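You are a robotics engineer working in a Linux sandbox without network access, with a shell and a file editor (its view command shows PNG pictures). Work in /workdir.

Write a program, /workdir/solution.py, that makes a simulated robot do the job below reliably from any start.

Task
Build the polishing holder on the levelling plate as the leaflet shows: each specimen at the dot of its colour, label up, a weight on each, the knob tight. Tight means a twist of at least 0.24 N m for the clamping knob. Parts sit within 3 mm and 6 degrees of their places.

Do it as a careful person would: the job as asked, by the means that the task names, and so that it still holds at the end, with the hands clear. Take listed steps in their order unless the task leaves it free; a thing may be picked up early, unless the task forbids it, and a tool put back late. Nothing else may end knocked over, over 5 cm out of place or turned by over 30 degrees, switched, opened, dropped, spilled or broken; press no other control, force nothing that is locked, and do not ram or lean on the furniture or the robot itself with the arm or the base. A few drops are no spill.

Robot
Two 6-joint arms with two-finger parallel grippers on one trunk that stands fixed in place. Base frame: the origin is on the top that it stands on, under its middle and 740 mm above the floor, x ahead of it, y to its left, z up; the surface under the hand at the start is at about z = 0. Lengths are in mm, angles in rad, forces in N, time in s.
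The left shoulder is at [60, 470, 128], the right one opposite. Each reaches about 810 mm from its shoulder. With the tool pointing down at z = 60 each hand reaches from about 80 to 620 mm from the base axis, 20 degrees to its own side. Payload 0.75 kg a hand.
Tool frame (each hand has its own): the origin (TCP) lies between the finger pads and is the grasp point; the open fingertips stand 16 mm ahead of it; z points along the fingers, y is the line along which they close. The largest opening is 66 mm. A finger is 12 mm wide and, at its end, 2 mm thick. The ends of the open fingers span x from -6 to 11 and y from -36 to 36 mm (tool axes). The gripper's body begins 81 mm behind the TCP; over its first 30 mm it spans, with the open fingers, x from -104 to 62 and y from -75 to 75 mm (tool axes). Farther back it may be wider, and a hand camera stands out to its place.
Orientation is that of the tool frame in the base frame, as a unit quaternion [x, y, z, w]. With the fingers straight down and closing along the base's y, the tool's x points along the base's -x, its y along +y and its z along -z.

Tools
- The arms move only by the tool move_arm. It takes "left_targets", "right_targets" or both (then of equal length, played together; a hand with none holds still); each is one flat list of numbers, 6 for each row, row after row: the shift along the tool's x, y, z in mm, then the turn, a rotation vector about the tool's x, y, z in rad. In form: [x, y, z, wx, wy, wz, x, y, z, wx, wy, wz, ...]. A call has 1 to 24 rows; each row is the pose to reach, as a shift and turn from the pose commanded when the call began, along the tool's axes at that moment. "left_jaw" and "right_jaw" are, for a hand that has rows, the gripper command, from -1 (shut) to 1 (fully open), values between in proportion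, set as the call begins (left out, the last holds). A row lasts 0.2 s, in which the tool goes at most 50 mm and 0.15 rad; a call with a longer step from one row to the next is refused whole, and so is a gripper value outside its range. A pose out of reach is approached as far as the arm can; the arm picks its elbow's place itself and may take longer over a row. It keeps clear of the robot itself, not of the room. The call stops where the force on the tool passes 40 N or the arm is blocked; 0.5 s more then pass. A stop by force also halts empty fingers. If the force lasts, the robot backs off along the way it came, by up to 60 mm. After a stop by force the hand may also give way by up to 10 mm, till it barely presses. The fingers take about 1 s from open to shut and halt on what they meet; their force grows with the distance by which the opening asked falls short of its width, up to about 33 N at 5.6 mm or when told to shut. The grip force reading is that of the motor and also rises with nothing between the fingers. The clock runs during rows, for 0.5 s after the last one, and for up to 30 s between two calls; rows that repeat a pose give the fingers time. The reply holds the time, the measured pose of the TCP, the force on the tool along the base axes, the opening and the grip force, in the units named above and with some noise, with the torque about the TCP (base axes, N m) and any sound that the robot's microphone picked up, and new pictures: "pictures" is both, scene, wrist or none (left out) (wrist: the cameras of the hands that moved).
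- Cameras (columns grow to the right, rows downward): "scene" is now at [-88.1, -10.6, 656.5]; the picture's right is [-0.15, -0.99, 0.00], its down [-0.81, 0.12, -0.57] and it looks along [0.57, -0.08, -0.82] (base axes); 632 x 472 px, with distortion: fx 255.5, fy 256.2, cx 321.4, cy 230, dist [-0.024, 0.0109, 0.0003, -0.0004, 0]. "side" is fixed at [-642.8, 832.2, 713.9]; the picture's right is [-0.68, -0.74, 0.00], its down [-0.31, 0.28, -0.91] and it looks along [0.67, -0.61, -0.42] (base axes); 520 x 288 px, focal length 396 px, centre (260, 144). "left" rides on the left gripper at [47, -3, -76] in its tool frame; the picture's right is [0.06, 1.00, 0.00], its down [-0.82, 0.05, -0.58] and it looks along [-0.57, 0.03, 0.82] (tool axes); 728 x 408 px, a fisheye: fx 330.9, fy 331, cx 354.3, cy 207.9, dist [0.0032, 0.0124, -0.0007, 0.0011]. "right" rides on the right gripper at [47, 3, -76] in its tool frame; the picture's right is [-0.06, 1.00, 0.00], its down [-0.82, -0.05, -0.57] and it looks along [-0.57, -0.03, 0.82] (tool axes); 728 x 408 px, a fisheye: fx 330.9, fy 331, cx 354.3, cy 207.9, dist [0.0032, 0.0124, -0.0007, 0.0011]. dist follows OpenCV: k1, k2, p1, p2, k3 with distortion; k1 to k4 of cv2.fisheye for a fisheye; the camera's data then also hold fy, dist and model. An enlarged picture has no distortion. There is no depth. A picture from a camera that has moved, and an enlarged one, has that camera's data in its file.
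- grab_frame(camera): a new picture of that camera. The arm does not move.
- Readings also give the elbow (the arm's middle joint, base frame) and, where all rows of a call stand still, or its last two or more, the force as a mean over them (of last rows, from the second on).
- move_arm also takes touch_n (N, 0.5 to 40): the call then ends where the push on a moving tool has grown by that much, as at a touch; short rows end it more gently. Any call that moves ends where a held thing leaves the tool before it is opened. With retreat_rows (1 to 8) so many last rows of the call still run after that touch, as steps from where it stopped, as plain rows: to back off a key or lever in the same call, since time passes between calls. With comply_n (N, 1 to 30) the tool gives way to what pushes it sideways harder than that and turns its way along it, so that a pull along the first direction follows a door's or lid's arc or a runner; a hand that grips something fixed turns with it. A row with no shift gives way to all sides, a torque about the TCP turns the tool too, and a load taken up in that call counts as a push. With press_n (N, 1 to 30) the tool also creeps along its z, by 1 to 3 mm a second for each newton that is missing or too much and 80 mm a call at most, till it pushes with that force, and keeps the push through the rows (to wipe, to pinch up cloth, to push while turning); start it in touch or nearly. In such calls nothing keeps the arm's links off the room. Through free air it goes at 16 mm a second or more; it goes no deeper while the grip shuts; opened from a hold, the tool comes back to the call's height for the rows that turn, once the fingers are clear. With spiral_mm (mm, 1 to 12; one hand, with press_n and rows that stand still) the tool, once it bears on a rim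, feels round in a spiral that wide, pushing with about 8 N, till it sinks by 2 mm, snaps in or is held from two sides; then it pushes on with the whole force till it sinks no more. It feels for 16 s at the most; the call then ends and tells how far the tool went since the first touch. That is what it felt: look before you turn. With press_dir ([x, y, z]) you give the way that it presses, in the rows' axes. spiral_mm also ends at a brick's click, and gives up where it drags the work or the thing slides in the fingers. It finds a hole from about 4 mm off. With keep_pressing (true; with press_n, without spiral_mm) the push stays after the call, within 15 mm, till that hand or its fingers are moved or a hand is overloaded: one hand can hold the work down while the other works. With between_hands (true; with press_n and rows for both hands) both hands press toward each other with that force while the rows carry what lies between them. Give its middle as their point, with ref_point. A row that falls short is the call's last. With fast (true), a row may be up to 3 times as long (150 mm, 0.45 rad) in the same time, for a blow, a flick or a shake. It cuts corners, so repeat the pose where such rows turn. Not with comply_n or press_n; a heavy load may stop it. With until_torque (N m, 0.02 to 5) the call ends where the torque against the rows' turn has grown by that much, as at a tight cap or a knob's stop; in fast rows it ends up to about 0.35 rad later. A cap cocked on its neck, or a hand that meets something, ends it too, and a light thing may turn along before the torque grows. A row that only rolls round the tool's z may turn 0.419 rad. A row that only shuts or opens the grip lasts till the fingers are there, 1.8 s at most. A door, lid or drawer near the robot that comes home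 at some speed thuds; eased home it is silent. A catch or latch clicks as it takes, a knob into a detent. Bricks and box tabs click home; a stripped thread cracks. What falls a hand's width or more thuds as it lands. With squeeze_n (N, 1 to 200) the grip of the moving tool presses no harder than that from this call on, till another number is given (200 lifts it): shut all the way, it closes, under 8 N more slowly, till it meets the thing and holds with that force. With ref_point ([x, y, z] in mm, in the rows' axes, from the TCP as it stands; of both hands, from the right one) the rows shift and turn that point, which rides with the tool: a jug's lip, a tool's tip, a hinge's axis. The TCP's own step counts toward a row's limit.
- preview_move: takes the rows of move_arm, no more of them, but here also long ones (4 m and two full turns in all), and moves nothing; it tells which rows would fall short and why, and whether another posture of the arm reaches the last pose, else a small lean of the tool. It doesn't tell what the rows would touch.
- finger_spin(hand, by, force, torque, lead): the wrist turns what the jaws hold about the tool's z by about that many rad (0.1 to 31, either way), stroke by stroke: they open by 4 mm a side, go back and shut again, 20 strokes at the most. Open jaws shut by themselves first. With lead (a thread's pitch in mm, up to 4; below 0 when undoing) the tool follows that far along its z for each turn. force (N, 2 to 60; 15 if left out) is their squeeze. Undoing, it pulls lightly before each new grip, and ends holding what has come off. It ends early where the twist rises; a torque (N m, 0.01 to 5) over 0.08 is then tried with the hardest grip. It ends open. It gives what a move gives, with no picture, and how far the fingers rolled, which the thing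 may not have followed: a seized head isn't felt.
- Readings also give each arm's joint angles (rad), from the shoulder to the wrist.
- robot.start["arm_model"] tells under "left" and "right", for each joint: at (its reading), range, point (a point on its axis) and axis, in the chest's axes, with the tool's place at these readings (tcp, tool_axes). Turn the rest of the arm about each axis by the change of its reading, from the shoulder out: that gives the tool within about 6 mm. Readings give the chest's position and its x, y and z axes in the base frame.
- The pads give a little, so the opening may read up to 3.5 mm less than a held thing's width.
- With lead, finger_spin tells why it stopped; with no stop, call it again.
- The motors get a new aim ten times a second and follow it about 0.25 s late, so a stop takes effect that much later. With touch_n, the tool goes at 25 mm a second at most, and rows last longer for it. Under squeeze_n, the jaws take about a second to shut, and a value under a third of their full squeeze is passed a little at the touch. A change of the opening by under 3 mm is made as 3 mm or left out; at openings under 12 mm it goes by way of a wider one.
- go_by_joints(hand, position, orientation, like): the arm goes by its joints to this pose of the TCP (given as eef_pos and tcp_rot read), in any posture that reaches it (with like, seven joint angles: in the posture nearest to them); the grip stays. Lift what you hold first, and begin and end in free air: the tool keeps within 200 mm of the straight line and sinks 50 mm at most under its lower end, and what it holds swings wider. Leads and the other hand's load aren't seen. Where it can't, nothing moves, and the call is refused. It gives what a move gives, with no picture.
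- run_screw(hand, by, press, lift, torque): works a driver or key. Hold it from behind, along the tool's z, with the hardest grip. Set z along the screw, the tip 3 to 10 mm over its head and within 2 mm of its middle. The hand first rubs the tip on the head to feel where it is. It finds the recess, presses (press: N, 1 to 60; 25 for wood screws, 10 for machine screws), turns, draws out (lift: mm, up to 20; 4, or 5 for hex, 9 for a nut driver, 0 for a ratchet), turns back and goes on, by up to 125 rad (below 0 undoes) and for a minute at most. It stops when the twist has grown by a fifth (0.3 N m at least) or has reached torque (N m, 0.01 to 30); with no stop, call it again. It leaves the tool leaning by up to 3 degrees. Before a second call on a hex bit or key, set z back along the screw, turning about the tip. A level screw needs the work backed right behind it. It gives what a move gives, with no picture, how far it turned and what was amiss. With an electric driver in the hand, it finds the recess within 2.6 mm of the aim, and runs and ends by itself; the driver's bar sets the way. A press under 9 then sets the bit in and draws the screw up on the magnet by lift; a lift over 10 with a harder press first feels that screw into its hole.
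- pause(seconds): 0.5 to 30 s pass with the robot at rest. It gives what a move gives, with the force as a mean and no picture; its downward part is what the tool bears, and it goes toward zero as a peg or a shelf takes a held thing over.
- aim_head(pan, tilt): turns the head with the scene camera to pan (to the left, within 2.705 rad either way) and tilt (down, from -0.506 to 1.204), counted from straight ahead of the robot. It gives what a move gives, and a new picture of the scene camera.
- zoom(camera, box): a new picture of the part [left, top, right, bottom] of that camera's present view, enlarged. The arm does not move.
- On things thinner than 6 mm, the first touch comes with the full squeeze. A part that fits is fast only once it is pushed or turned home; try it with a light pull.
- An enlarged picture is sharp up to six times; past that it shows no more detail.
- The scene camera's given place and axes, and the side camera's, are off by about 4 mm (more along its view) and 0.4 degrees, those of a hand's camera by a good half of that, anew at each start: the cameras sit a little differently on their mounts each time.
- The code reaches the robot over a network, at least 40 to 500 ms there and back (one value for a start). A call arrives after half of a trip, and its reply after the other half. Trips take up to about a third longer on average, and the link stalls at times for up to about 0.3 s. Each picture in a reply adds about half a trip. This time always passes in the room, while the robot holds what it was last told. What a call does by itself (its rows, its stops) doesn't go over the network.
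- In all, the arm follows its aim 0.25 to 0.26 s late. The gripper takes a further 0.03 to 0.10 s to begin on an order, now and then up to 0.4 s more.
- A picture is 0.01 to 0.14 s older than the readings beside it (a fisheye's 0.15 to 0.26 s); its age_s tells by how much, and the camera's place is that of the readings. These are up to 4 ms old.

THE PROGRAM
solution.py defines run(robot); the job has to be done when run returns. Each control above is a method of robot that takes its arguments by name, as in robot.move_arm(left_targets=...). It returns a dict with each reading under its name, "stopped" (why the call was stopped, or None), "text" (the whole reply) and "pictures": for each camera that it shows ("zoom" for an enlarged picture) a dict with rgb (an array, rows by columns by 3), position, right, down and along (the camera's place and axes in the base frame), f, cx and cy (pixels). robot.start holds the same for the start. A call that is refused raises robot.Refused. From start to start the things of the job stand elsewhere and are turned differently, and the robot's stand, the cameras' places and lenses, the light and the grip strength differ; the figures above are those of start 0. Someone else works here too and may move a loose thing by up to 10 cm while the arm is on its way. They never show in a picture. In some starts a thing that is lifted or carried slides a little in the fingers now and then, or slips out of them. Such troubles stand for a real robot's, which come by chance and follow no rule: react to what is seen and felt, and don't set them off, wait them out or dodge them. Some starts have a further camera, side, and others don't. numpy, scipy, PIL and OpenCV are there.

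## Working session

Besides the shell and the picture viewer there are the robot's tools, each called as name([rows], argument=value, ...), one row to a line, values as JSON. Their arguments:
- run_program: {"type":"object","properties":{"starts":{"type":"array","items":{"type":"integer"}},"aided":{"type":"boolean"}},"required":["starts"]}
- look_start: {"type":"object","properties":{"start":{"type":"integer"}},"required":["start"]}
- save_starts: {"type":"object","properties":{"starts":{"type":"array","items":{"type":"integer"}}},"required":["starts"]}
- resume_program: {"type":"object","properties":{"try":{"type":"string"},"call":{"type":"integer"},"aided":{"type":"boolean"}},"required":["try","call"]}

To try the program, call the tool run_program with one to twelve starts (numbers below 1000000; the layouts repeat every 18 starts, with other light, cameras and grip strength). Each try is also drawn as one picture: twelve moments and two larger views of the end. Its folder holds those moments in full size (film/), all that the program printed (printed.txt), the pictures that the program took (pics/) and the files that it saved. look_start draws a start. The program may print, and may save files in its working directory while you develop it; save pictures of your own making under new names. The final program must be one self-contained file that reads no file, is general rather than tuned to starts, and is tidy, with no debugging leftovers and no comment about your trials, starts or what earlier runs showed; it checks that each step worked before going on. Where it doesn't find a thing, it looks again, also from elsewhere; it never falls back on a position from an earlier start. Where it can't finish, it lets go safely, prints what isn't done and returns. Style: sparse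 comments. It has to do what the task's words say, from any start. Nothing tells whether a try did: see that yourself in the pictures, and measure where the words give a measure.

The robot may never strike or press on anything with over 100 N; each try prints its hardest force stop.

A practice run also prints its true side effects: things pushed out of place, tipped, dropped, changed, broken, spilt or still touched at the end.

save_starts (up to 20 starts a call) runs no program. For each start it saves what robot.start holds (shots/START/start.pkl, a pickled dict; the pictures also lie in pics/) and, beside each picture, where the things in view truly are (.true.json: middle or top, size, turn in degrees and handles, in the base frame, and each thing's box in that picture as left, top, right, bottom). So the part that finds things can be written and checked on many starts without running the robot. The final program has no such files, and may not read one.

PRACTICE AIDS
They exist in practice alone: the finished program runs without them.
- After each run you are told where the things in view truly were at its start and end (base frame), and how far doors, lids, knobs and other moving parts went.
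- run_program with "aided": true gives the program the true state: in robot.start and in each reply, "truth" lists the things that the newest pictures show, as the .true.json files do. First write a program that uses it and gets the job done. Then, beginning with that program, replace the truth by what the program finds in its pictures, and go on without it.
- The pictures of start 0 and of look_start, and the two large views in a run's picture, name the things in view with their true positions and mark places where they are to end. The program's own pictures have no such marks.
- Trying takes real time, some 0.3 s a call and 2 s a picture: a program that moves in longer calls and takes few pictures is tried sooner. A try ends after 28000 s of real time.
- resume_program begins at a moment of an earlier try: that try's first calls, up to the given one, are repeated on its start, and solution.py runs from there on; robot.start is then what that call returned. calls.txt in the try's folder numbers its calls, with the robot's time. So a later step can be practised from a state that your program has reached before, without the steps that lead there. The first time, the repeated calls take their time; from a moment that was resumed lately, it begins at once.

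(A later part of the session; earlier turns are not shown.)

run_program(starts=[48,64,45,50,52,53,36,37])

```text
start 48: the program ran to its end; ended at 851 s after 495 calls; force stops 0; side effects: none; picture: runs/023_start48/film.png
truly, at the start (base frame, mm): specimen disc middle [253.0, 195.0, 20.0], turned -90.0 degrees; guide disc middle [403.0, 288.0, 19.0], turned -90.0 degrees; spacer ring middle [6.0, 266.0, 6.0], turned -121.0 degrees; green specimen middle [219.0, -245.0, 20.0], turned 52.0 degrees; load weight middle [320.0, -170.0, 32.0], turned -90.0 degrees; black specimen middle [122.0, -115.0, 12.0], turned -69.0 degrees; load weight middle [320.0, -240.0, 32.0], turned -90.0 degrees; yellow specimen middle [47.0, -271.0, 12.0], turned -173.0 degrees; load weight middle [286.0, -356.0, 31.0], turned 168.0 degrees; red specimen middle [216.0, -336.0, 20.0], turned -72.0 degrees; load weight middle [498.0, -161.0, 12.0], turned -158.0 degrees; blue specimen middle [36.0, -81.0, 12.0], turned 100.0 degrees; load weight middle [380.0, -240.0, 32.0], turned -90.0 degrees; white specimen middle [202.0, -174.0, 20.0], turned 152.0 degrees; load weight middle [380.0, -310.0, 32.0], turned -90.0 degrees; clamping knob middle [283.0, 367.0, 17.0], turned -148.0 degrees
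truly, at the end (base frame, mm): specimen disc middle [271.0, -12.0, 32.0], turned -91.0 degrees; guide disc middle [270.0, -12.0, 67.0], turned -151.0 degrees; spacer ring middle [270.0, -12.0, 50.0], turned -84.0 degrees; green specimen middle [270.0, -68.0, 32.0], turned 58.0 degrees; load weight middle [271.0, 44.0, 67.0], turned 131.0 degrees; black specimen middle [319.0, -40.0, 32.0], turned -42.0 degrees; load weight middle [222.0, 17.0, 67.0], turned -82.0 degrees; yellow specimen middle [319.0, 15.0, 32.0], turned -85.0 degrees; load weight middle [269.0, -68.0, 67.0], turned -160.0 degrees; red specimen middle [271.0, 44.0, 32.0], turned 153.0 degrees; load weight middle [318.0, -41.0, 67.0], turned -18.0 degrees; blue specimen middle [223.0, 18.0, 32.0], turned 116.0 degrees; load weight middle [319.0, 16.0, 67.0], turned 70.0 degrees; white specimen middle [222.0, -39.0, 32.0], turned 178.0 degrees; load weight middle [221.0, -39.0, 67.0], turned -59.0 degrees; clamping knob middle [270.0, -11.0, 87.0], turned 158.0 degrees
The holder is built.

start 64: the program ran to its end; ended at 830 s after 490 calls; force stops 0; side effects: none; picture: runs/023_start64/film.png
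truly, at the start (base frame, mm): specimen disc middle [253.0, 95.0, 20.0], turned -90.0 degrees; guide disc middle [459.0, 187.0, 19.0], turned 94.0 degrees; spacer ring middle [335.0, 280.0, 11.0], turned -98.0 degrees; green specimen middle [258.0, -340.0, 20.0], turned -90.0 degrees; load weight middle [280.0, -293.0, 20.0], turned 143.0 degrees; black specimen middle [41.0, -133.0, 12.0], turned -146.0 degrees; load weight middle [320.0, -340.0, 32.0], turned -90.0 degrees; yellow specimen middle [13.0, -284.0, 12.0], turned 163.0 degrees; load weight middle [294.0, -393.0, 31.0], turned 48.0 degrees; red specimen middle [276.0, -463.0, 20.0], turned -55.0 degrees; load weight middle [408.0, -213.0, 31.0], turned 71.0 degrees; blue specimen middle [190.0, -290.0, 20.0], turned 98.0 degrees; load weight middle [380.0, -340.0, 32.0], turned -90.0 degrees; white specimen middle [252.0, -269.0, 20.0], turned -91.0 degrees; load weight middle [422.0, -405.0, 31.0], turned 109.0 degrees; clamping knob middle [261.0, 257.0, 17.0], turned -44.0 degrees
truly, at the end (base frame, mm): specimen disc middle [270.0, -111.0, 32.0], turned -91.0 degrees; guide disc middle [270.0, -111.0, 67.0], turned 30.0 degrees; spacer ring middle [270.0, -111.0, 50.0], turned 127.0 degrees; green specimen middle [269.0, -166.0, 32.0], turned -90.0 degrees; load weight middle [269.0, -167.0, 67.0], turned -169.0 degrees; black specimen middle [318.0, -139.0, 32.0], turned -116.0 degrees; load weight middle [318.0, -84.0, 67.0], turned 16.0 degrees; load weight middle [270.0, -55.0, 67.0], turned 2.0 degrees; red specimen middle [271.0, -54.0, 32.0], turned -114.0 degrees; load weight middle [221.0, -138.0, 67.0], turned 88.0 degrees; blue specimen middle [221.0, -81.0, 32.0], turned 77.0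 degrees; load weight middle [318.0, -140.0, 67.0], turned -31.0 degrees; white specimen middle [221.0, -139.0, 32.0], turned -119.0 degrees; load weight middle [221.0, -83.0, 67.0], turned 129.0 degrees; clamping knob middle [270.0, -111.0, 87.0], turned 64.0 degrees; green kit board middle [325.0, -110.0, 17.0], turned -90.0 degrees
Trouble: the fingers missed the green specimen
Trouble: the left arm stopped: stopped in row 4 (left hand): the held thing left the tool; the commanded pose is now the measured one
The holder is built.

start 45: the program ran to its end; ended at 819 s after 473 calls; force stops 0; side effects: none; picture: runs/023_start45/film.png
truly, at the start (base frame, mm): specimen disc middle [253.0, 195.0, 20.0], turned -90.0 degrees; guide disc middle [443.0, 351.0, 19.0], turned -158.0 degrees; spacer ring middle [219.0, 375.0, 12.0], turned 138.0 degrees; green specimen middle [258.0, -240.0, 20.0], turned -90.0 degrees; load weight middle [320.0, -170.0, 32.0], turned -90.0 degrees; black specimen middle [77.0, -169.0, 12.0], turned -50.0 degrees; load weight middle [320.0, -240.0, 32.0], turned -90.0 degrees; yellow specimen middle [19.0, -259.0, 12.0], turned -152.0 degrees; load weight middle [338.0, -375.0, 31.0], turned 27.0 degrees; red specimen middle [226.0, -396.0, 18.0], turned -146.0 degrees; load weight middle [380.0, -170.0, 32.0], turned -90.0 degrees; blue specimen middle [202.0, -286.0, 20.0], turned 81.0 degrees; load weight middle [380.0, -240.0, 32.0], turned -90.0 degrees; white specimen middle [273.0, -178.0, 20.0], turned 171.0 degrees; load weight middle [427.0, -342.0, 31.0], turned -51.0 degrees; clamping knob middle [285.0, 325.0, 17.0], turned -90.0 degrees
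truly, at the end (base frame, mm): specimen disc middle [271.0, -11.0, 32.0], turned -91.0 degrees; guide disc middle [270.0, -11.0, 67.0], turned 149.0 degrees; spacer ring middle [270.0, -12.0, 50.0], turned 77.0 degrees; green specimen middle [270.0, -67.0, 32.0], turned -87.0 degrees; load weight middle [320.0, 16.0, 67.0], turned 55.0 degrees; black specimen middle [319.0, -39.0, 32.0], turned -30.0 degrees; load weight middle [222.0, 17.0, 67.0], turned -90.0 degrees; yellow specimen middle [320.0, 16.0, 32.0], turned -99.0 degrees; load weight middle [272.0, 45.0, 67.0], turned -178.0 degrees; red specimen middle [272.0, 45.0, 32.0], turned 68.0 degrees; load weight middle [318.0, -40.0, 67.0], turned -70.0 degrees; blue specimen middle [222.0, 17.0, 32.0], turned 50.0 degrees; load weight middle [270.0, -67.0, 67.0], turned -59.0 degrees; white specimen middle [222.0, -39.0, 32.0], turned -161.0 degrees; load weight middle [221.0, -38.0, 67.0], turned 1.0 degrees; clamping knob middle [271.0, -11.0, 87.0], turned 170.0 degrees
The holder is built.

start 50: the program ran to its end; ended at 819 s after 459 calls; force stops 0; side effects: none; picture: runs/023_start50/film.png
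truly, at the start (base frame, mm): specimen disc middle [253.0, 195.0, 20.0], turned -90.0 degrees; guide disc middle [462.0, 286.0, 19.0], turned -93.0 degrees; spacer ring middle [67.0, 262.0, 6.0], turned 19.0 degrees; green specimen middle [265.0, -293.0, 20.0], turned -41.0 degrees; load weight middle [319.0, -134.0, 31.0], turned -176.0 degrees; black specimen middle [72.0, -148.0, 12.0], turned 27.0 degrees; load weight middle [320.0, -240.0, 32.0], turned -90.0 degrees; yellow specimen middle [14.0, -237.0, 12.0], turned 2.0 degrees; load weight middle [339.0, -385.0, 31.0], turned -39.0 degrees; red specimen middle [261.0, -353.0, 20.0], turned 61.0 degrees; load weight middle [431.0, -211.0, 31.0], turned -25.0 degrees; blue specimen middle [206.0, -262.0, 20.0], turned 104.0 degrees; load weight middle [441.0, -263.0, 31.0], turned 53.0 degrees; white specimen middle [258.0, -170.0, 20.0], turned -90.0 degrees; load weight middle [418.0, -320.0, 31.0], turned -152.0 degrees; clamping knob middle [272.0, 319.0, 17.0], turned 142.0 degrees
truly, at the end (base frame, mm): specimen disc middle [270.0, -10.0, 32.0], turned -89.0 degrees; guide disc middle [270.0, -10.0, 67.0], turned -150.0 degrees; green specimen middle [270.0, -66.0, 32.0], turned -25.0 degrees; load weight middle [270.0, 46.0, 67.0], turned 69.0 degrees; black specimen middle [318.0, -38.0, 32.0], turned 44.0 degrees; load weight middle [318.0, 18.0, 67.0], turned 87.0 degrees; yellow specimen middle [319.0, 19.0, 32.0], turned 66.0 degrees; load weight middle [221.0, 17.0, 67.0], turned -13.0 degrees; red specimen middle [270.0, 46.0, 32.0], turned -13.0 degrees; load weight middle [318.0, -39.0, 67.0], turned 9.0 degrees; blue specimen middle [221.0, 18.0, 32.0], turned 85.0 degrees; load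 weight middle [222.0, -39.0, 67.0], turned 100.0 degrees; white specimen middle [222.0, -39.0, 32.0], turned -69.0 degrees; load weight middle [270.0, -66.0, 67.0], turned -109.0 degrees; clamping knob middle [270.0, -10.0, 87.0], turned 60.0 degrees
The holder is built.

start 52: the program ran to its end; ended at 831 s after 482 calls; force stops 0; side effects: none; picture: runs/023_start52/film.png
truly, at the start (base frame, mm): specimen disc middle [163.0, 201.0, 20.0], turned 77.0 degrees; guide disc middle [389.0, 220.0, 19.0], turned -6.0 degrees; spacer ring middle [205.0, 374.0, 13.0], turned 175.0 degrees; green specimen middle [258.0, -240.0, 20.0], turned -90.0 degrees; load weight middle [320.0, -170.0, 32.0], turned -90.0 degrees; black specimen middle [168.0, -184.0, 20.0], turned 32.0 degrees; load weight middle [320.0, -240.0, 32.0], turned -90.0 degrees; yellow specimen middle [192.0, -354.0, 20.0], turned -177.0 degrees; load weight middle [289.0, -402.0, 23.0], turned -14.0 degrees; red specimen middle [258.0, -310.0, 20.0], turned -90.0 degrees; load weight middle [423.0, -225.0, 31.0], turned -168.0 degrees; blue specimen middle [202.0, -277.0, 20.0], turned -61.0 degrees; load weight middle [426.0, -285.0, 31.0], turned 82.0 degrees; white specimen middle [261.0, -144.0, 20.0], turned -60.0 degrees; load weight middle [355.0, -367.0, 31.0], turned 129.0 degrees; clamping knob middle [283.0, 350.0, 17.0], turned 2.0 degrees
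truly, at the end (base frame, mm): specimen disc middle [270.0, -11.0, 32.0], turned 90.0 degrees; guide disc middle [270.0, -10.0, 67.0], turned -30.0 degrees; spacer ring middle [269.0, -11.0, 50.0], turned -81.0 degrees; green specimen middle [270.0, -67.0, 32.0], turned -77.0 degrees; load weight middle [270.0, 46.0, 67.0], turned 160.0 degrees; black specimen middle [319.0, -38.0, 32.0], turned 72.0 degrees; load weight middle [319.0, 17.0, 67.0], turned 77.0 degrees; yellow specimen middle [319.0, 18.0, 32.0], turned -56.0 degrees; load weight middle [221.0, 18.0, 67.0], turned 8.0 degrees; red specimen middle [270.0, 46.0, 32.0], turned 158.0 degrees; load weight middle [270.0, -66.0, 67.0], turned -157.0 degrees; blue specimen middle [221.0, 17.0, 32.0], turned -88.0 degrees; load weight middle [222.0, -38.0, 67.0], turned 119.0 degrees; white specimen middle [222.0, -39.0, 32.0], turned -42.0 degrees; load weight middle [318.0, -39.0, 67.0], turned -172.0 degrees; clamping knob middle [270.0, -10.0, 87.0], turned -32.0 degrees
The holder is built.

start 53: the program ran to its end; ended at 852 s after 477 calls; force stops 0; side effects: none; picture: runs/023_start53/film.png
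truly, at the start (base frame, mm): specimen disc middle [253.0, 195.0, 20.0], turned -90.0 degrees; guide disc middle [425.0, 343.0, 19.0], turned 174.0 degrees; spacer ring middle [72.0, 220.0, 6.0], turned 63.0 degrees; green specimen middle [218.0, -228.0, 20.0], turned -177.0 degrees; load weight middle [320.0, -170.0, 32.0], turned -90.0 degrees; black specimen middle [151.0, -140.0, 16.0], turned -114.0 degrees; load weight middle [320.0, -240.0, 32.0], turned -90.0 degrees; yellow specimen middle [195.0, -310.0, 20.0], turned -90.0 degrees; load weight middle [315.0, -365.0, 31.0], turned -17.0 degrees; red specimen middle [265.0, -338.0, 20.0], turned -115.0 degrees; load weight middle [415.0, -160.0, 31.0], turned -164.0 degrees; blue specimen middle [99.0, -228.0, 12.0], turned 108.0 degrees; load weight middle [380.0, -240.0, 32.0], turned -90.0 degrees; white specimen middle [271.0, -154.0, 20.0], turned 87.0 degrees; load weight middle [440.0, -289.0, 31.0], turned 121.0 degrees; clamping knob middle [227.0, 355.0, 17.0], turned 141.0 degrees
truly, at the end (base frame, mm): specimen disc middle [270.0, -10.0, 32.0], turned -90.0 degrees; guide disc middle [270.0, -9.0, 67.0], turned 150.0 degrees; spacer ring middle [270.0, -9.0, 50.0], turned 97.0 degrees; green specimen middle [270.0, -66.0, 32.0], turned 127.0 degrees; load weight middle [271.0, 47.0, 67.0], turned 158.0 degrees; black specimen middle [319.0, -38.0, 32.0], turned -175.0 degrees; load weight middle [222.0, 18.0, 67.0], turned -92.0 degrees; yellow specimen middle [319.0, 18.0, 32.0], turned 18.0 degrees; load weight middle [319.0, -37.0, 67.0], turned 37.0 degrees; red specimen middle [271.0, 47.0, 32.0], turned 146.0 degrees; load weight middle [221.0, -38.0, 67.0], turned -121.0 degrees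; blue specimen middle [222.0, 18.0, 32.0], turned 72.0 degrees; load weight middle [319.0, 19.0, 67.0], turned 64.0 degrees; white specimen middle [222.0, -38.0, 32.0], turned 134.0 degrees; load weight middle [270.0, -65.0, 67.0], turned 144.0 degrees; clamping knob middle [270.0, -9.0, 87.0], turned 115.0 degrees
Trouble: the green specimen has moved
The holder is built.

start 36: the program ran to its end; ended at 932 s after 470 calls; force stops 0; side effects: none; picture: runs/023_start36/film.png
truly, at the start (base frame, mm): specimen disc middle [253.0, 95.0, 20.0], turned -90.0 degrees; guide disc middle [476.0, 194.0, 19.0], turned -10.0 degrees; spacer ring middle [187.0, 243.0, 14.0], turned 102.0 degrees; green specimen middle [241.0, -344.0, 20.0], turned -94.0 degrees; load weight middle [320.0, -270.0, 32.0], turned -90.0 degrees; black specimen middle [66.0, -125.0, 12.0], turned -125.0 degrees; load weight middle [320.0, -340.0, 32.0], turned -90.0 degrees; yellow specimen middle [94.0, -267.0, 12.0], turned -125.0 degrees; load weight middle [309.0, -462.0, 31.0], turned -19.0 degrees; red specimen middle [229.0, -463.0, 20.0], turned 69.0 degrees; load weight middle [369.0, -245.0, 32.0], turned 12.0 degrees; blue specimen middle [175.0, -323.0, 20.0], turned -101.0 degrees; load weight middle [380.0, -340.0, 32.0], turned -90.0 degrees; white specimen middle [258.0, -270.0, 20.0], turned -90.0 degrees; load weight middle [348.0, -408.0, 31.0], turned -169.0 degrees; clamping knob middle [291.0, 262.0, 17.0], turned 83.0 degrees
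truly, at the end (base frame, mm): specimen disc middle [270.0, -111.0, 32.0], turned -91.0 degrees; guide disc middle [270.0, -111.0, 67.0], turned -30.0 degrees; spacer ring middle [270.0, -112.0, 50.0], turned -29.0 degrees; green specimen middle [269.0, -167.0, 32.0], turned -72.0 degrees; load weight middle [319.0, -139.0, 67.0], turned -49.0 degrees; black specimen middle [318.0, -140.0, 32.0], turned -104.0 degrees; load weight middle [319.0, -84.0, 67.0], turned 14.0 degrees; yellow specimen middle [319.0, -84.0, 32.0], turned -52.0 degrees; load weight middle [270.0, -167.0, 67.0], turned 37.0 degrees; red specimen middle [270.0, -55.0, 32.0], turned 12.0 degrees; load weight middle [221.0, -140.0, 67.0], turned 26.0 degrees; blue specimen middle [222.0, -82.0, 32.0], turned -125.0 degrees; load weight middle [222.0, -83.0, 67.0], turned -62.0 degrees; white specimen middle [222.0, -139.0, 32.0], turned -69.0 degrees; load weight middle [270.0, -55.0, 67.0], turned 157.0 degrees; clamping knob middle [270.0, -111.0, 87.0], turned -127.0 degrees
The holder is built.

start 37: the program ran to its end; ended at 874 s after 472 calls; force stops 0; side effects: none; picture: runs/023_start37/film.png
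truly, at the start (base frame, mm): specimen disc middle [253.0, 95.0, 20.0], turned -90.0 degrees; guide disc middle [447.0, 237.0, 19.0], turned 128.0 degrees; spacer ring middle [209.0, 257.0, 14.0], turned 81.0 degrees; green specimen middle [258.0, -340.0, 20.0], turned -90.0 degrees; load weight middle [320.0, -270.0, 32.0], turned -90.0 degrees; black specimen middle [99.0, -234.0, 12.0], turned -4.0 degrees; load weight middle [320.0, -340.0, 32.0], turned -90.0 degrees; yellow specimen middle [242.0, -469.0, 20.0], turned -132.0 degrees; load weight middle [320.0, -410.0, 32.0], turned -90.0 degrees; red specimen middle [258.0, -410.0, 20.0], turned -90.0 degrees; load weight middle [397.0, -162.0, 31.0], turned 177.0 degrees; blue specimen middle [151.0, -355.0, 16.0], turned 152.0 degrees; load weight middle [418.0, -337.0, 31.0], turned -19.0 degrees; white specimen middle [258.0, -270.0, 20.0], turned -90.0 degrees; load weight middle [380.0, -410.0, 32.0], turned -90.0 degrees; clamping knob middle [294.0, 237.0, 17.0], turned -139.0 degrees
truly, at the end (base frame, mm): specimen disc middle [270.0, -110.0, 32.0], turned -91.0 degrees; guide disc middle [270.0, -110.0, 67.0], turned 150.0 degrees; spacer ring middle [270.0, -109.0, 50.0], turned -80.0 degrees; green specimen middle [269.0, -166.0, 32.0], turned -64.0 degrees; load weight middle [318.0, -83.0, 67.0], turned 16.0 degrees; black specimen middle [318.0, -139.0, 32.0], turned 9.0 degrees; load weight middle [318.0, -139.0, 67.0], turned -39.0 degrees; yellow specimen middle [319.0, -82.0, 32.0], turned 20.0 degrees; load weight middle [269.0, -54.0, 67.0], turned -140.0 degrees; red specimen middle [270.0, -53.0, 32.0], turned -170.0 degrees; load weight middle [269.0, -167.0, 67.0], turned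 -175.0 degrees; blue specimen middle [222.0, -81.0, 32.0], turned 74.0 degrees; load weight middle [221.0, -138.0, 67.0], turned 22.0 degrees; white specimen middle [221.0, -138.0, 32.0], turned -77.0 degrees; load weight middle [221.0, -82.0, 67.0], turned -60.0 degrees; clamping knob middle [270.0, -110.0, 87.0], turned 40.0 degrees
Trouble: the right arm stopped: out of reach
The holder is built.
```

```bash
cd /workdir && ls && wc -l src/*.py
```

```text
an1.py
build.py
dev.py
e1.py
e2.py
e3.py
e4.py
ed.py
exp0.py
ins.py
j.py
k1.py
k2.py
k3.py
k4.py
kin0.py
m1.py
m2.py
m3.py
m4.py
meas.py
mont.py
ov.py
pics
rep.py
resume.py
runs
shots
solution.py
src
st.py
start0
t1.py
t2.py
t3.py
v
v1.py
v2.py
v3.py
v4.py
v5.py
x1.py
  107 src/a_base.py
  175 src/b_shape.py
  265 src/c_view.py
  218 src/d_arm.py
  319 src/e_bench.py
  151 src/f_plan.py
  373 src/g_hand.py
  270 src/h_job.py
   63 src/z_trace.py
 1941 total
```

```bash
cd /workdir && cat src/a_base.py src/b_shape.py
```

```text
"""Builds the polishing holder: disc, specimens, ring, guide disc, knob, weights."""
from contextlib import suppress
from functools import lru_cache
from itertools import product

import cv2
import numpy as np
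from numpy.linalg import inv, norm
from scipy.optimize import linear_sum_assignment
from scipy.spatial.transform import Rotation

UP = np.array([0.0, 0.0, 1.0])
SIXTHS = np.radians(np.arange(0, 360, 60))
ONE_SIXTH = np.radians(np.arange(0, 60, 5))


class Failed(Exception):
    """A step did not work out."""


TROUBLES = Failed, ValueError, cv2.error


# ---------------------------------------------------------------- geometry

def unit(v):
    return np.asarray(v, float) / max(norm(v), 1e-9)


def turn(vector):
    return cv2.Rodrigues(np.asarray(vector, float))[0]


def turn_vector(rotation):
    return Rotation.from_matrix(rotation).as_rotvec()


def about_y(angle):
    c, s = np.cos(angle), np.sin(angle)
    return np.array([[c, 0, s], [0, 1, 0], [-s, 0, c]])


def about_z(angle):
    c, s = np.cos(angle), np.sin(angle)
    return np.array([[c, -s, 0], [s, c, 0], [0, 0, 1]])


def frame(rotation=None, origin=(0, 0, 0)):
    pose = np.eye(4)
    if rotation is not None:
        pose[:3, :3] = rotation
    pose[:3, 3] = origin
    return pose


def shifted(pose, shift):
    return frame(pose[:3, :3], pose[:3, 3] + shift)


def spun(pose, angle):
    return pose @ frame(about_z(angle))


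def difference(pose, origin):
    return np.r_[pose[:3, 3] - origin[:3, 3], turn_vector(pose[:3, :3] @ origin[:3, :3].T)]


def advanced(pose, step):
    return frame(turn(step[3:]) @ pose[:3, :3], pose[:3, 3] + step[:3])


def apply(pose, points):
    return np.asarray(points, float) @ pose[:3, :3].T + pose[:3, 3]


def local_to(pose, points):
    return (points - pose[:3, 3]) @ pose[:3, :3]


def angle_between(a, b):
    return np.arctan2(norm(np.cross(a, b)), np.dot(a, b))


def swing(a, b):
    """The shortest turn that takes direction a to direction b."""
    axis = np.cross(a, b)
    if norm(axis) < 1e-9:
        axis = np.cross(a, [0.6, 0.8, 0.0])
    return turn(unit(axis) * angle_between(a, b))


def heading(pose):
    return np.arctan2(pose[1, 0], pose[0, 0])


def tilt(pose):
    return angle_between(pose[:3, 2], UP)


def wrap(angle, period=2 * np.pi):
    return (angle + period / 2) % period - period / 2


def around(radius, angles, z=0.0):
    return np.stack([radius * np.cos(angles), radius * np.sin(angles), z + 0 * angles], -1)


# ---------------------------------------------------------------- shapes

def segment(start, end, fractions):
    """Points along a straight edge, with their tangents."""
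    start, end = np.asarray(start, float), np.asarray(end, float)
    return start + np.outer(fractions, end - start), np.tile(unit(end - start), (len(fractions), 1))


def joined(pieces):
    return tuple(np.vstack(column) for column in zip(*pieces))


class Shape:
    """Upright cylinders (x, y, radius, bottom, top) and visible circles (x, y, radius, z)."""

    def __init__(self, solids, circles=(), flanks=()):
        self.solids = np.array(solids, float)
        self.circles, self.flanks = circles, flanks
        self.radius = (np.hypot(*self.solids[:, :2].T) + self.solids[:, 2]).max()
        self.size = np.hypot(self.radius, abs(self.solids[:, 3:]).max())
        self.bulk, self.level = UP * self.solids[0, 3:].mean(), self.solids[0, 4]
        self.skin, self.flesh = (
            np.vstack([around(radius - inset, np.arange(16) * np.pi / 8, z) + [x, y, 0]
                       for x, y, radius, bottom, top in solids for z in (bottom + inset, top - inset)])
            for inset in (0, 2.5))

    def hides(self, points, eye, grow=0.0):
        hidden = np.zeros(len(points), bool)
        way = eye - points
        a = np.maximum((way[:, :2] ** 2).sum(1), 1e-9)
        rise = np.where(abs(way[:, 2]) < 1e-6, 1e-6, way[:, 2])
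        for x, y, radius, bottom, top in self.solids:
            off = points[:, :2] - [x, y]
            b = (off * way[:, :2]).sum(1)
            room = b * b - a * ((off ** 2).sum(1) - (radius + grow) ** 2)
            root = np.sqrt(np.maximum(room, 0))
            t0, t1 = (bottom - grow - points[:, 2]) / rise, (top + grow - points[:, 2]) / rise
            enter = np.maximum(np.maximum((-b - root) / a, np.minimum(t0, t1)), 0)
            leave = np.minimum(np.minimum((-b + root) / a, np.maximum(t0, t1)), 1)
            hidden |= (room > 0) & (leave > enter)
        return hidden

    def outline(self, eye):
        """Points and tangents of the edges that are seen from eye."""
        pieces = []
        for x, y, radius, z in self.circles:
            angles = np.linspace(0, 2 * np.pi, int(12 * radius ** 0.5), endpoint=False)
            pieces.append((around(radius, angles, z) + [x, y, 0], around(1, angles + np.pi / 2)))
        distance = np.hypot(eye[0], eye[1])
        for radius, bottom, top in self.flanks:
            for side in (-1, 1) if distance > 1.2 * radius else ():
                angle = np.arctan2(eye[1], eye[0]) + side * np.arccos(radius / distance)
                slope = np.sin(angle_between(eye, UP))
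                count = int((top - bottom) * slope / 2) + 1
                pieces.append(segment(around(radius, angle, bottom), around(radius, angle, top),
                                      (np.arange(count) + 1) / (count + 1)))
        points, tangents = joined(pieces)
        seen = ~self.hides(points, eye, -0.3)
        return points[seen], tangents[seen]

    def distance(self, points):
        """From each point to the nearest solid; negative inside."""
        s = self.solids[:, None, :]
        across = np.hypot(points[:, 0] - s[..., 0], points[:, 1] - s[..., 1]) - s[..., 2]
        along = np.maximum(s[..., 3] - points[:, 2], points[:, 2] - s[..., 4])
        outside = np.hypot(np.maximum(across, 0), np.maximum(along, 0))
        return (outside + np.minimum(np.maximum(across, along), 0)).min(0)


class Block:
    def __init__(self, *sides):
        self.half = np.array(sides) / 2
        self.radius, self.size, self.level = self.half[:2].min(), norm(self.half), self.half[2]
        self.skin = self.half * [(x, y, z) for z in (1, -1)
                                 for x, y in ((1, 1), (1, -1), (-1, -1), (-1, 1))]
        self.flesh = self.half * [(x, y, 1) for x in (-0.7, 0.7) for y in np.linspace(-0.95, 0.95, 20)]

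    def hides(self, points, eye, grow=0.0):
        way = np.where(abs(eye - points) < 1e-6, 1e-6, eye - points)
        t0, t1 = (-self.half - grow - points) / way, (self.half + grow - points) / way
        return np.minimum(t0, t1).max(1).clip(min=0) < np.maximum(t0, t1).min(1).clip(max=1)

    def outline(self, eye):
        corners = self.skin[:4]
        return joined(segment(a, b, np.linspace(0.1, 0.9, int(8 + norm(a - b) / 8)))
                      for a, b in zip(corners, np.roll(corners, 1, 0)))

    def distance(self, points):
        beyond = abs(points) - self.half
        return norm(np.maximum(beyond, 0), axis=1) + np.minimum(beyond.max(1), 0)


def unhidden(points, eye, others, grow):
    seen = np.ones(len(points), bool)
    for shape, pose in others:
        seen &= ~shape.hides(local_to(pose, points), local_to(pose, eye), grow)
    return seen


class Group:
    """Posed shapes that move as one, in the frame of the first."""

    def __init__(self, members):
        self.radius = members[0][0].radius
        self.members = [(shape, inv(members[0][1]) @ pose) for shape, pose in members]

    def outline(self, eye):
        pieces = []
        for k, (shape, pose) in enumerate(self.members):
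            points, tangents = shape.outline(local_to(pose, eye))
            points, tangents = apply(pose, points), tangents @ pose[:3, :3].T
            seen = unhidden(points, eye, self.members[:k] + self.members[k + 1:], 0.5)
            pieces.append((points[seen], tangents[seen]))
        return joined(pieces)


class Gripper:
    """The gripper at one opening, in the tool frame: balls that wrap it, and its fingers' edges."""

    SECTIONS = [(16, -1.5, 8, 0, 2.5), (8, -4, 10, 0.5, 6), (0, -6.5, 11.5, 1, 9.5),
                (-10, -10, 13.5, 2, 14), (-20, -14, 15.5, 3, 18), (-30, -19, 18, 3.5, 23),
                (-40, -23, 22, 4.5, 26.5), (-52, -28, 31, 5.5, 29), (-65, -21, 21, 6, 29)]
    BODY = ([(x, y, -90, 20) for x in (-10, 10) for y in range(-64, 65, 16)]
            + [(x, y, z, 20) for x, z in ((-35, -100), (-55, -128), (-80, -112), (-100, -112),
                                          (-105, -128), (20, -120)) for y in (-14, 14)]
            + [(48, 0, -82, 19)] + [(0, 0, z, 55) for z in (-170, -205)])
    radius = 40.0

    def __init__(self, width):
        self.sides = [(np.array([0, side * width / 2, 0]), np.array([1, side, 1])) for side in (-1, 1)]
        finger = np.array([(x, y, z) for z, x0, x1, y0, y1 in self.SECTIONS
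                           for x in (x0, (x0 + x1) / 2, x1) for y in (y0, y1)])
        self.fingers = [base + finger * mirror for base, mirror in self.sides]
        self.points = np.vstack(self.fingers + [np.array(self.BODY)[:, :3]])
        self.margins = np.r_[np.tile((16 - finger[:, 2]) / 30, 2), np.array(self.BODY)[:, 3]]

    def outline(self, eye):
        edges = [((8.15, 3.05, 14.8), (15.2, 17.8, -20), np.linspace(0.04, 0.8, 24)),
                 ((-1.3, -0.1, 14.9), (-19.4, 4.5, -40), np.linspace(0.04, 0.6, 24)),
                 ((8.15, -0.1, 14.8), (-1.3, -0.1, 14.9), np.linspace(0.25, 0.75, 8))]
        return joined(segment(base + mirror * a, base + mirror * b, fractions)
                      for base, mirror in self.sides for a, b, fractions in edges)


gripper_at = lru_cache(maxsize=32)(Gripper)


def centred(*circles):
    return [(0, 0, radius, z) for radius, z in circles]


def sixfold(at, radius, z):
    return [(x, y, radius, z) for x, y, _ in around(at, SIXTHS)]


def turned(solids, circles):
    """A shape from stacked cylinders (radius, bottom, top)."""
    return Shape([(0, 0) + solid for solid in solids], circles, solids)


# Sizes in mm. A loose part has its origin in its middle; the plate has it on its top face.
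PITCH_RADIUS, DOT_RADIUS, PLATE_HEIGHT, MAT_HEIGHT = 56.0, 86.0, 20.0, 8.0
PLATE = Shape([(0, 0, 93, -12, 0), (0, 0, 10.4, 0, 57), (0, 0, 4, 57, 70)],
              centred((93, 0)) + sixfold(DOT_RADIUS, 6, 0))
DISC = Shape([(0, 0, 78, -12, -2), (0, 0, 16, -2, 12)],
             centred((78, -2), (16, 12)) + sixfold(PITCH_RADIUS, 17.5, -2))
GUIDE = Shape([(0, 0, 68, -11, -3.75), (0, 0, 16, -3.75, 11)],
              centred((68, -3), (16, 11)) + sixfold(PITCH_RADIUS, 6.4, -3) + sixfold(PITCH_RADIUS, 5.4, -4))
SPECIMEN = turned([(16, -12, 12)], centred((16, 11.6), (16, -11.6)))
RING = turned([(17, -6, 6)], centred((17, 5.4), (17, -5.4), (10.9, 6), (10.9, -6)))
KNOB = turned([(17, -3, 9), (10, -9, -3)], centred((16.8, 8.6), (16.8, -3), (6.4, 9), (4.1, 9), (10, -9)))
WEIGHT = turned([(12, -1, 23), (5, -23, -1)], centred((12, 21.5), (10.5, 23), (12, -1), (5, -22.5)))
RACK = Block(26, 184, 22)
```

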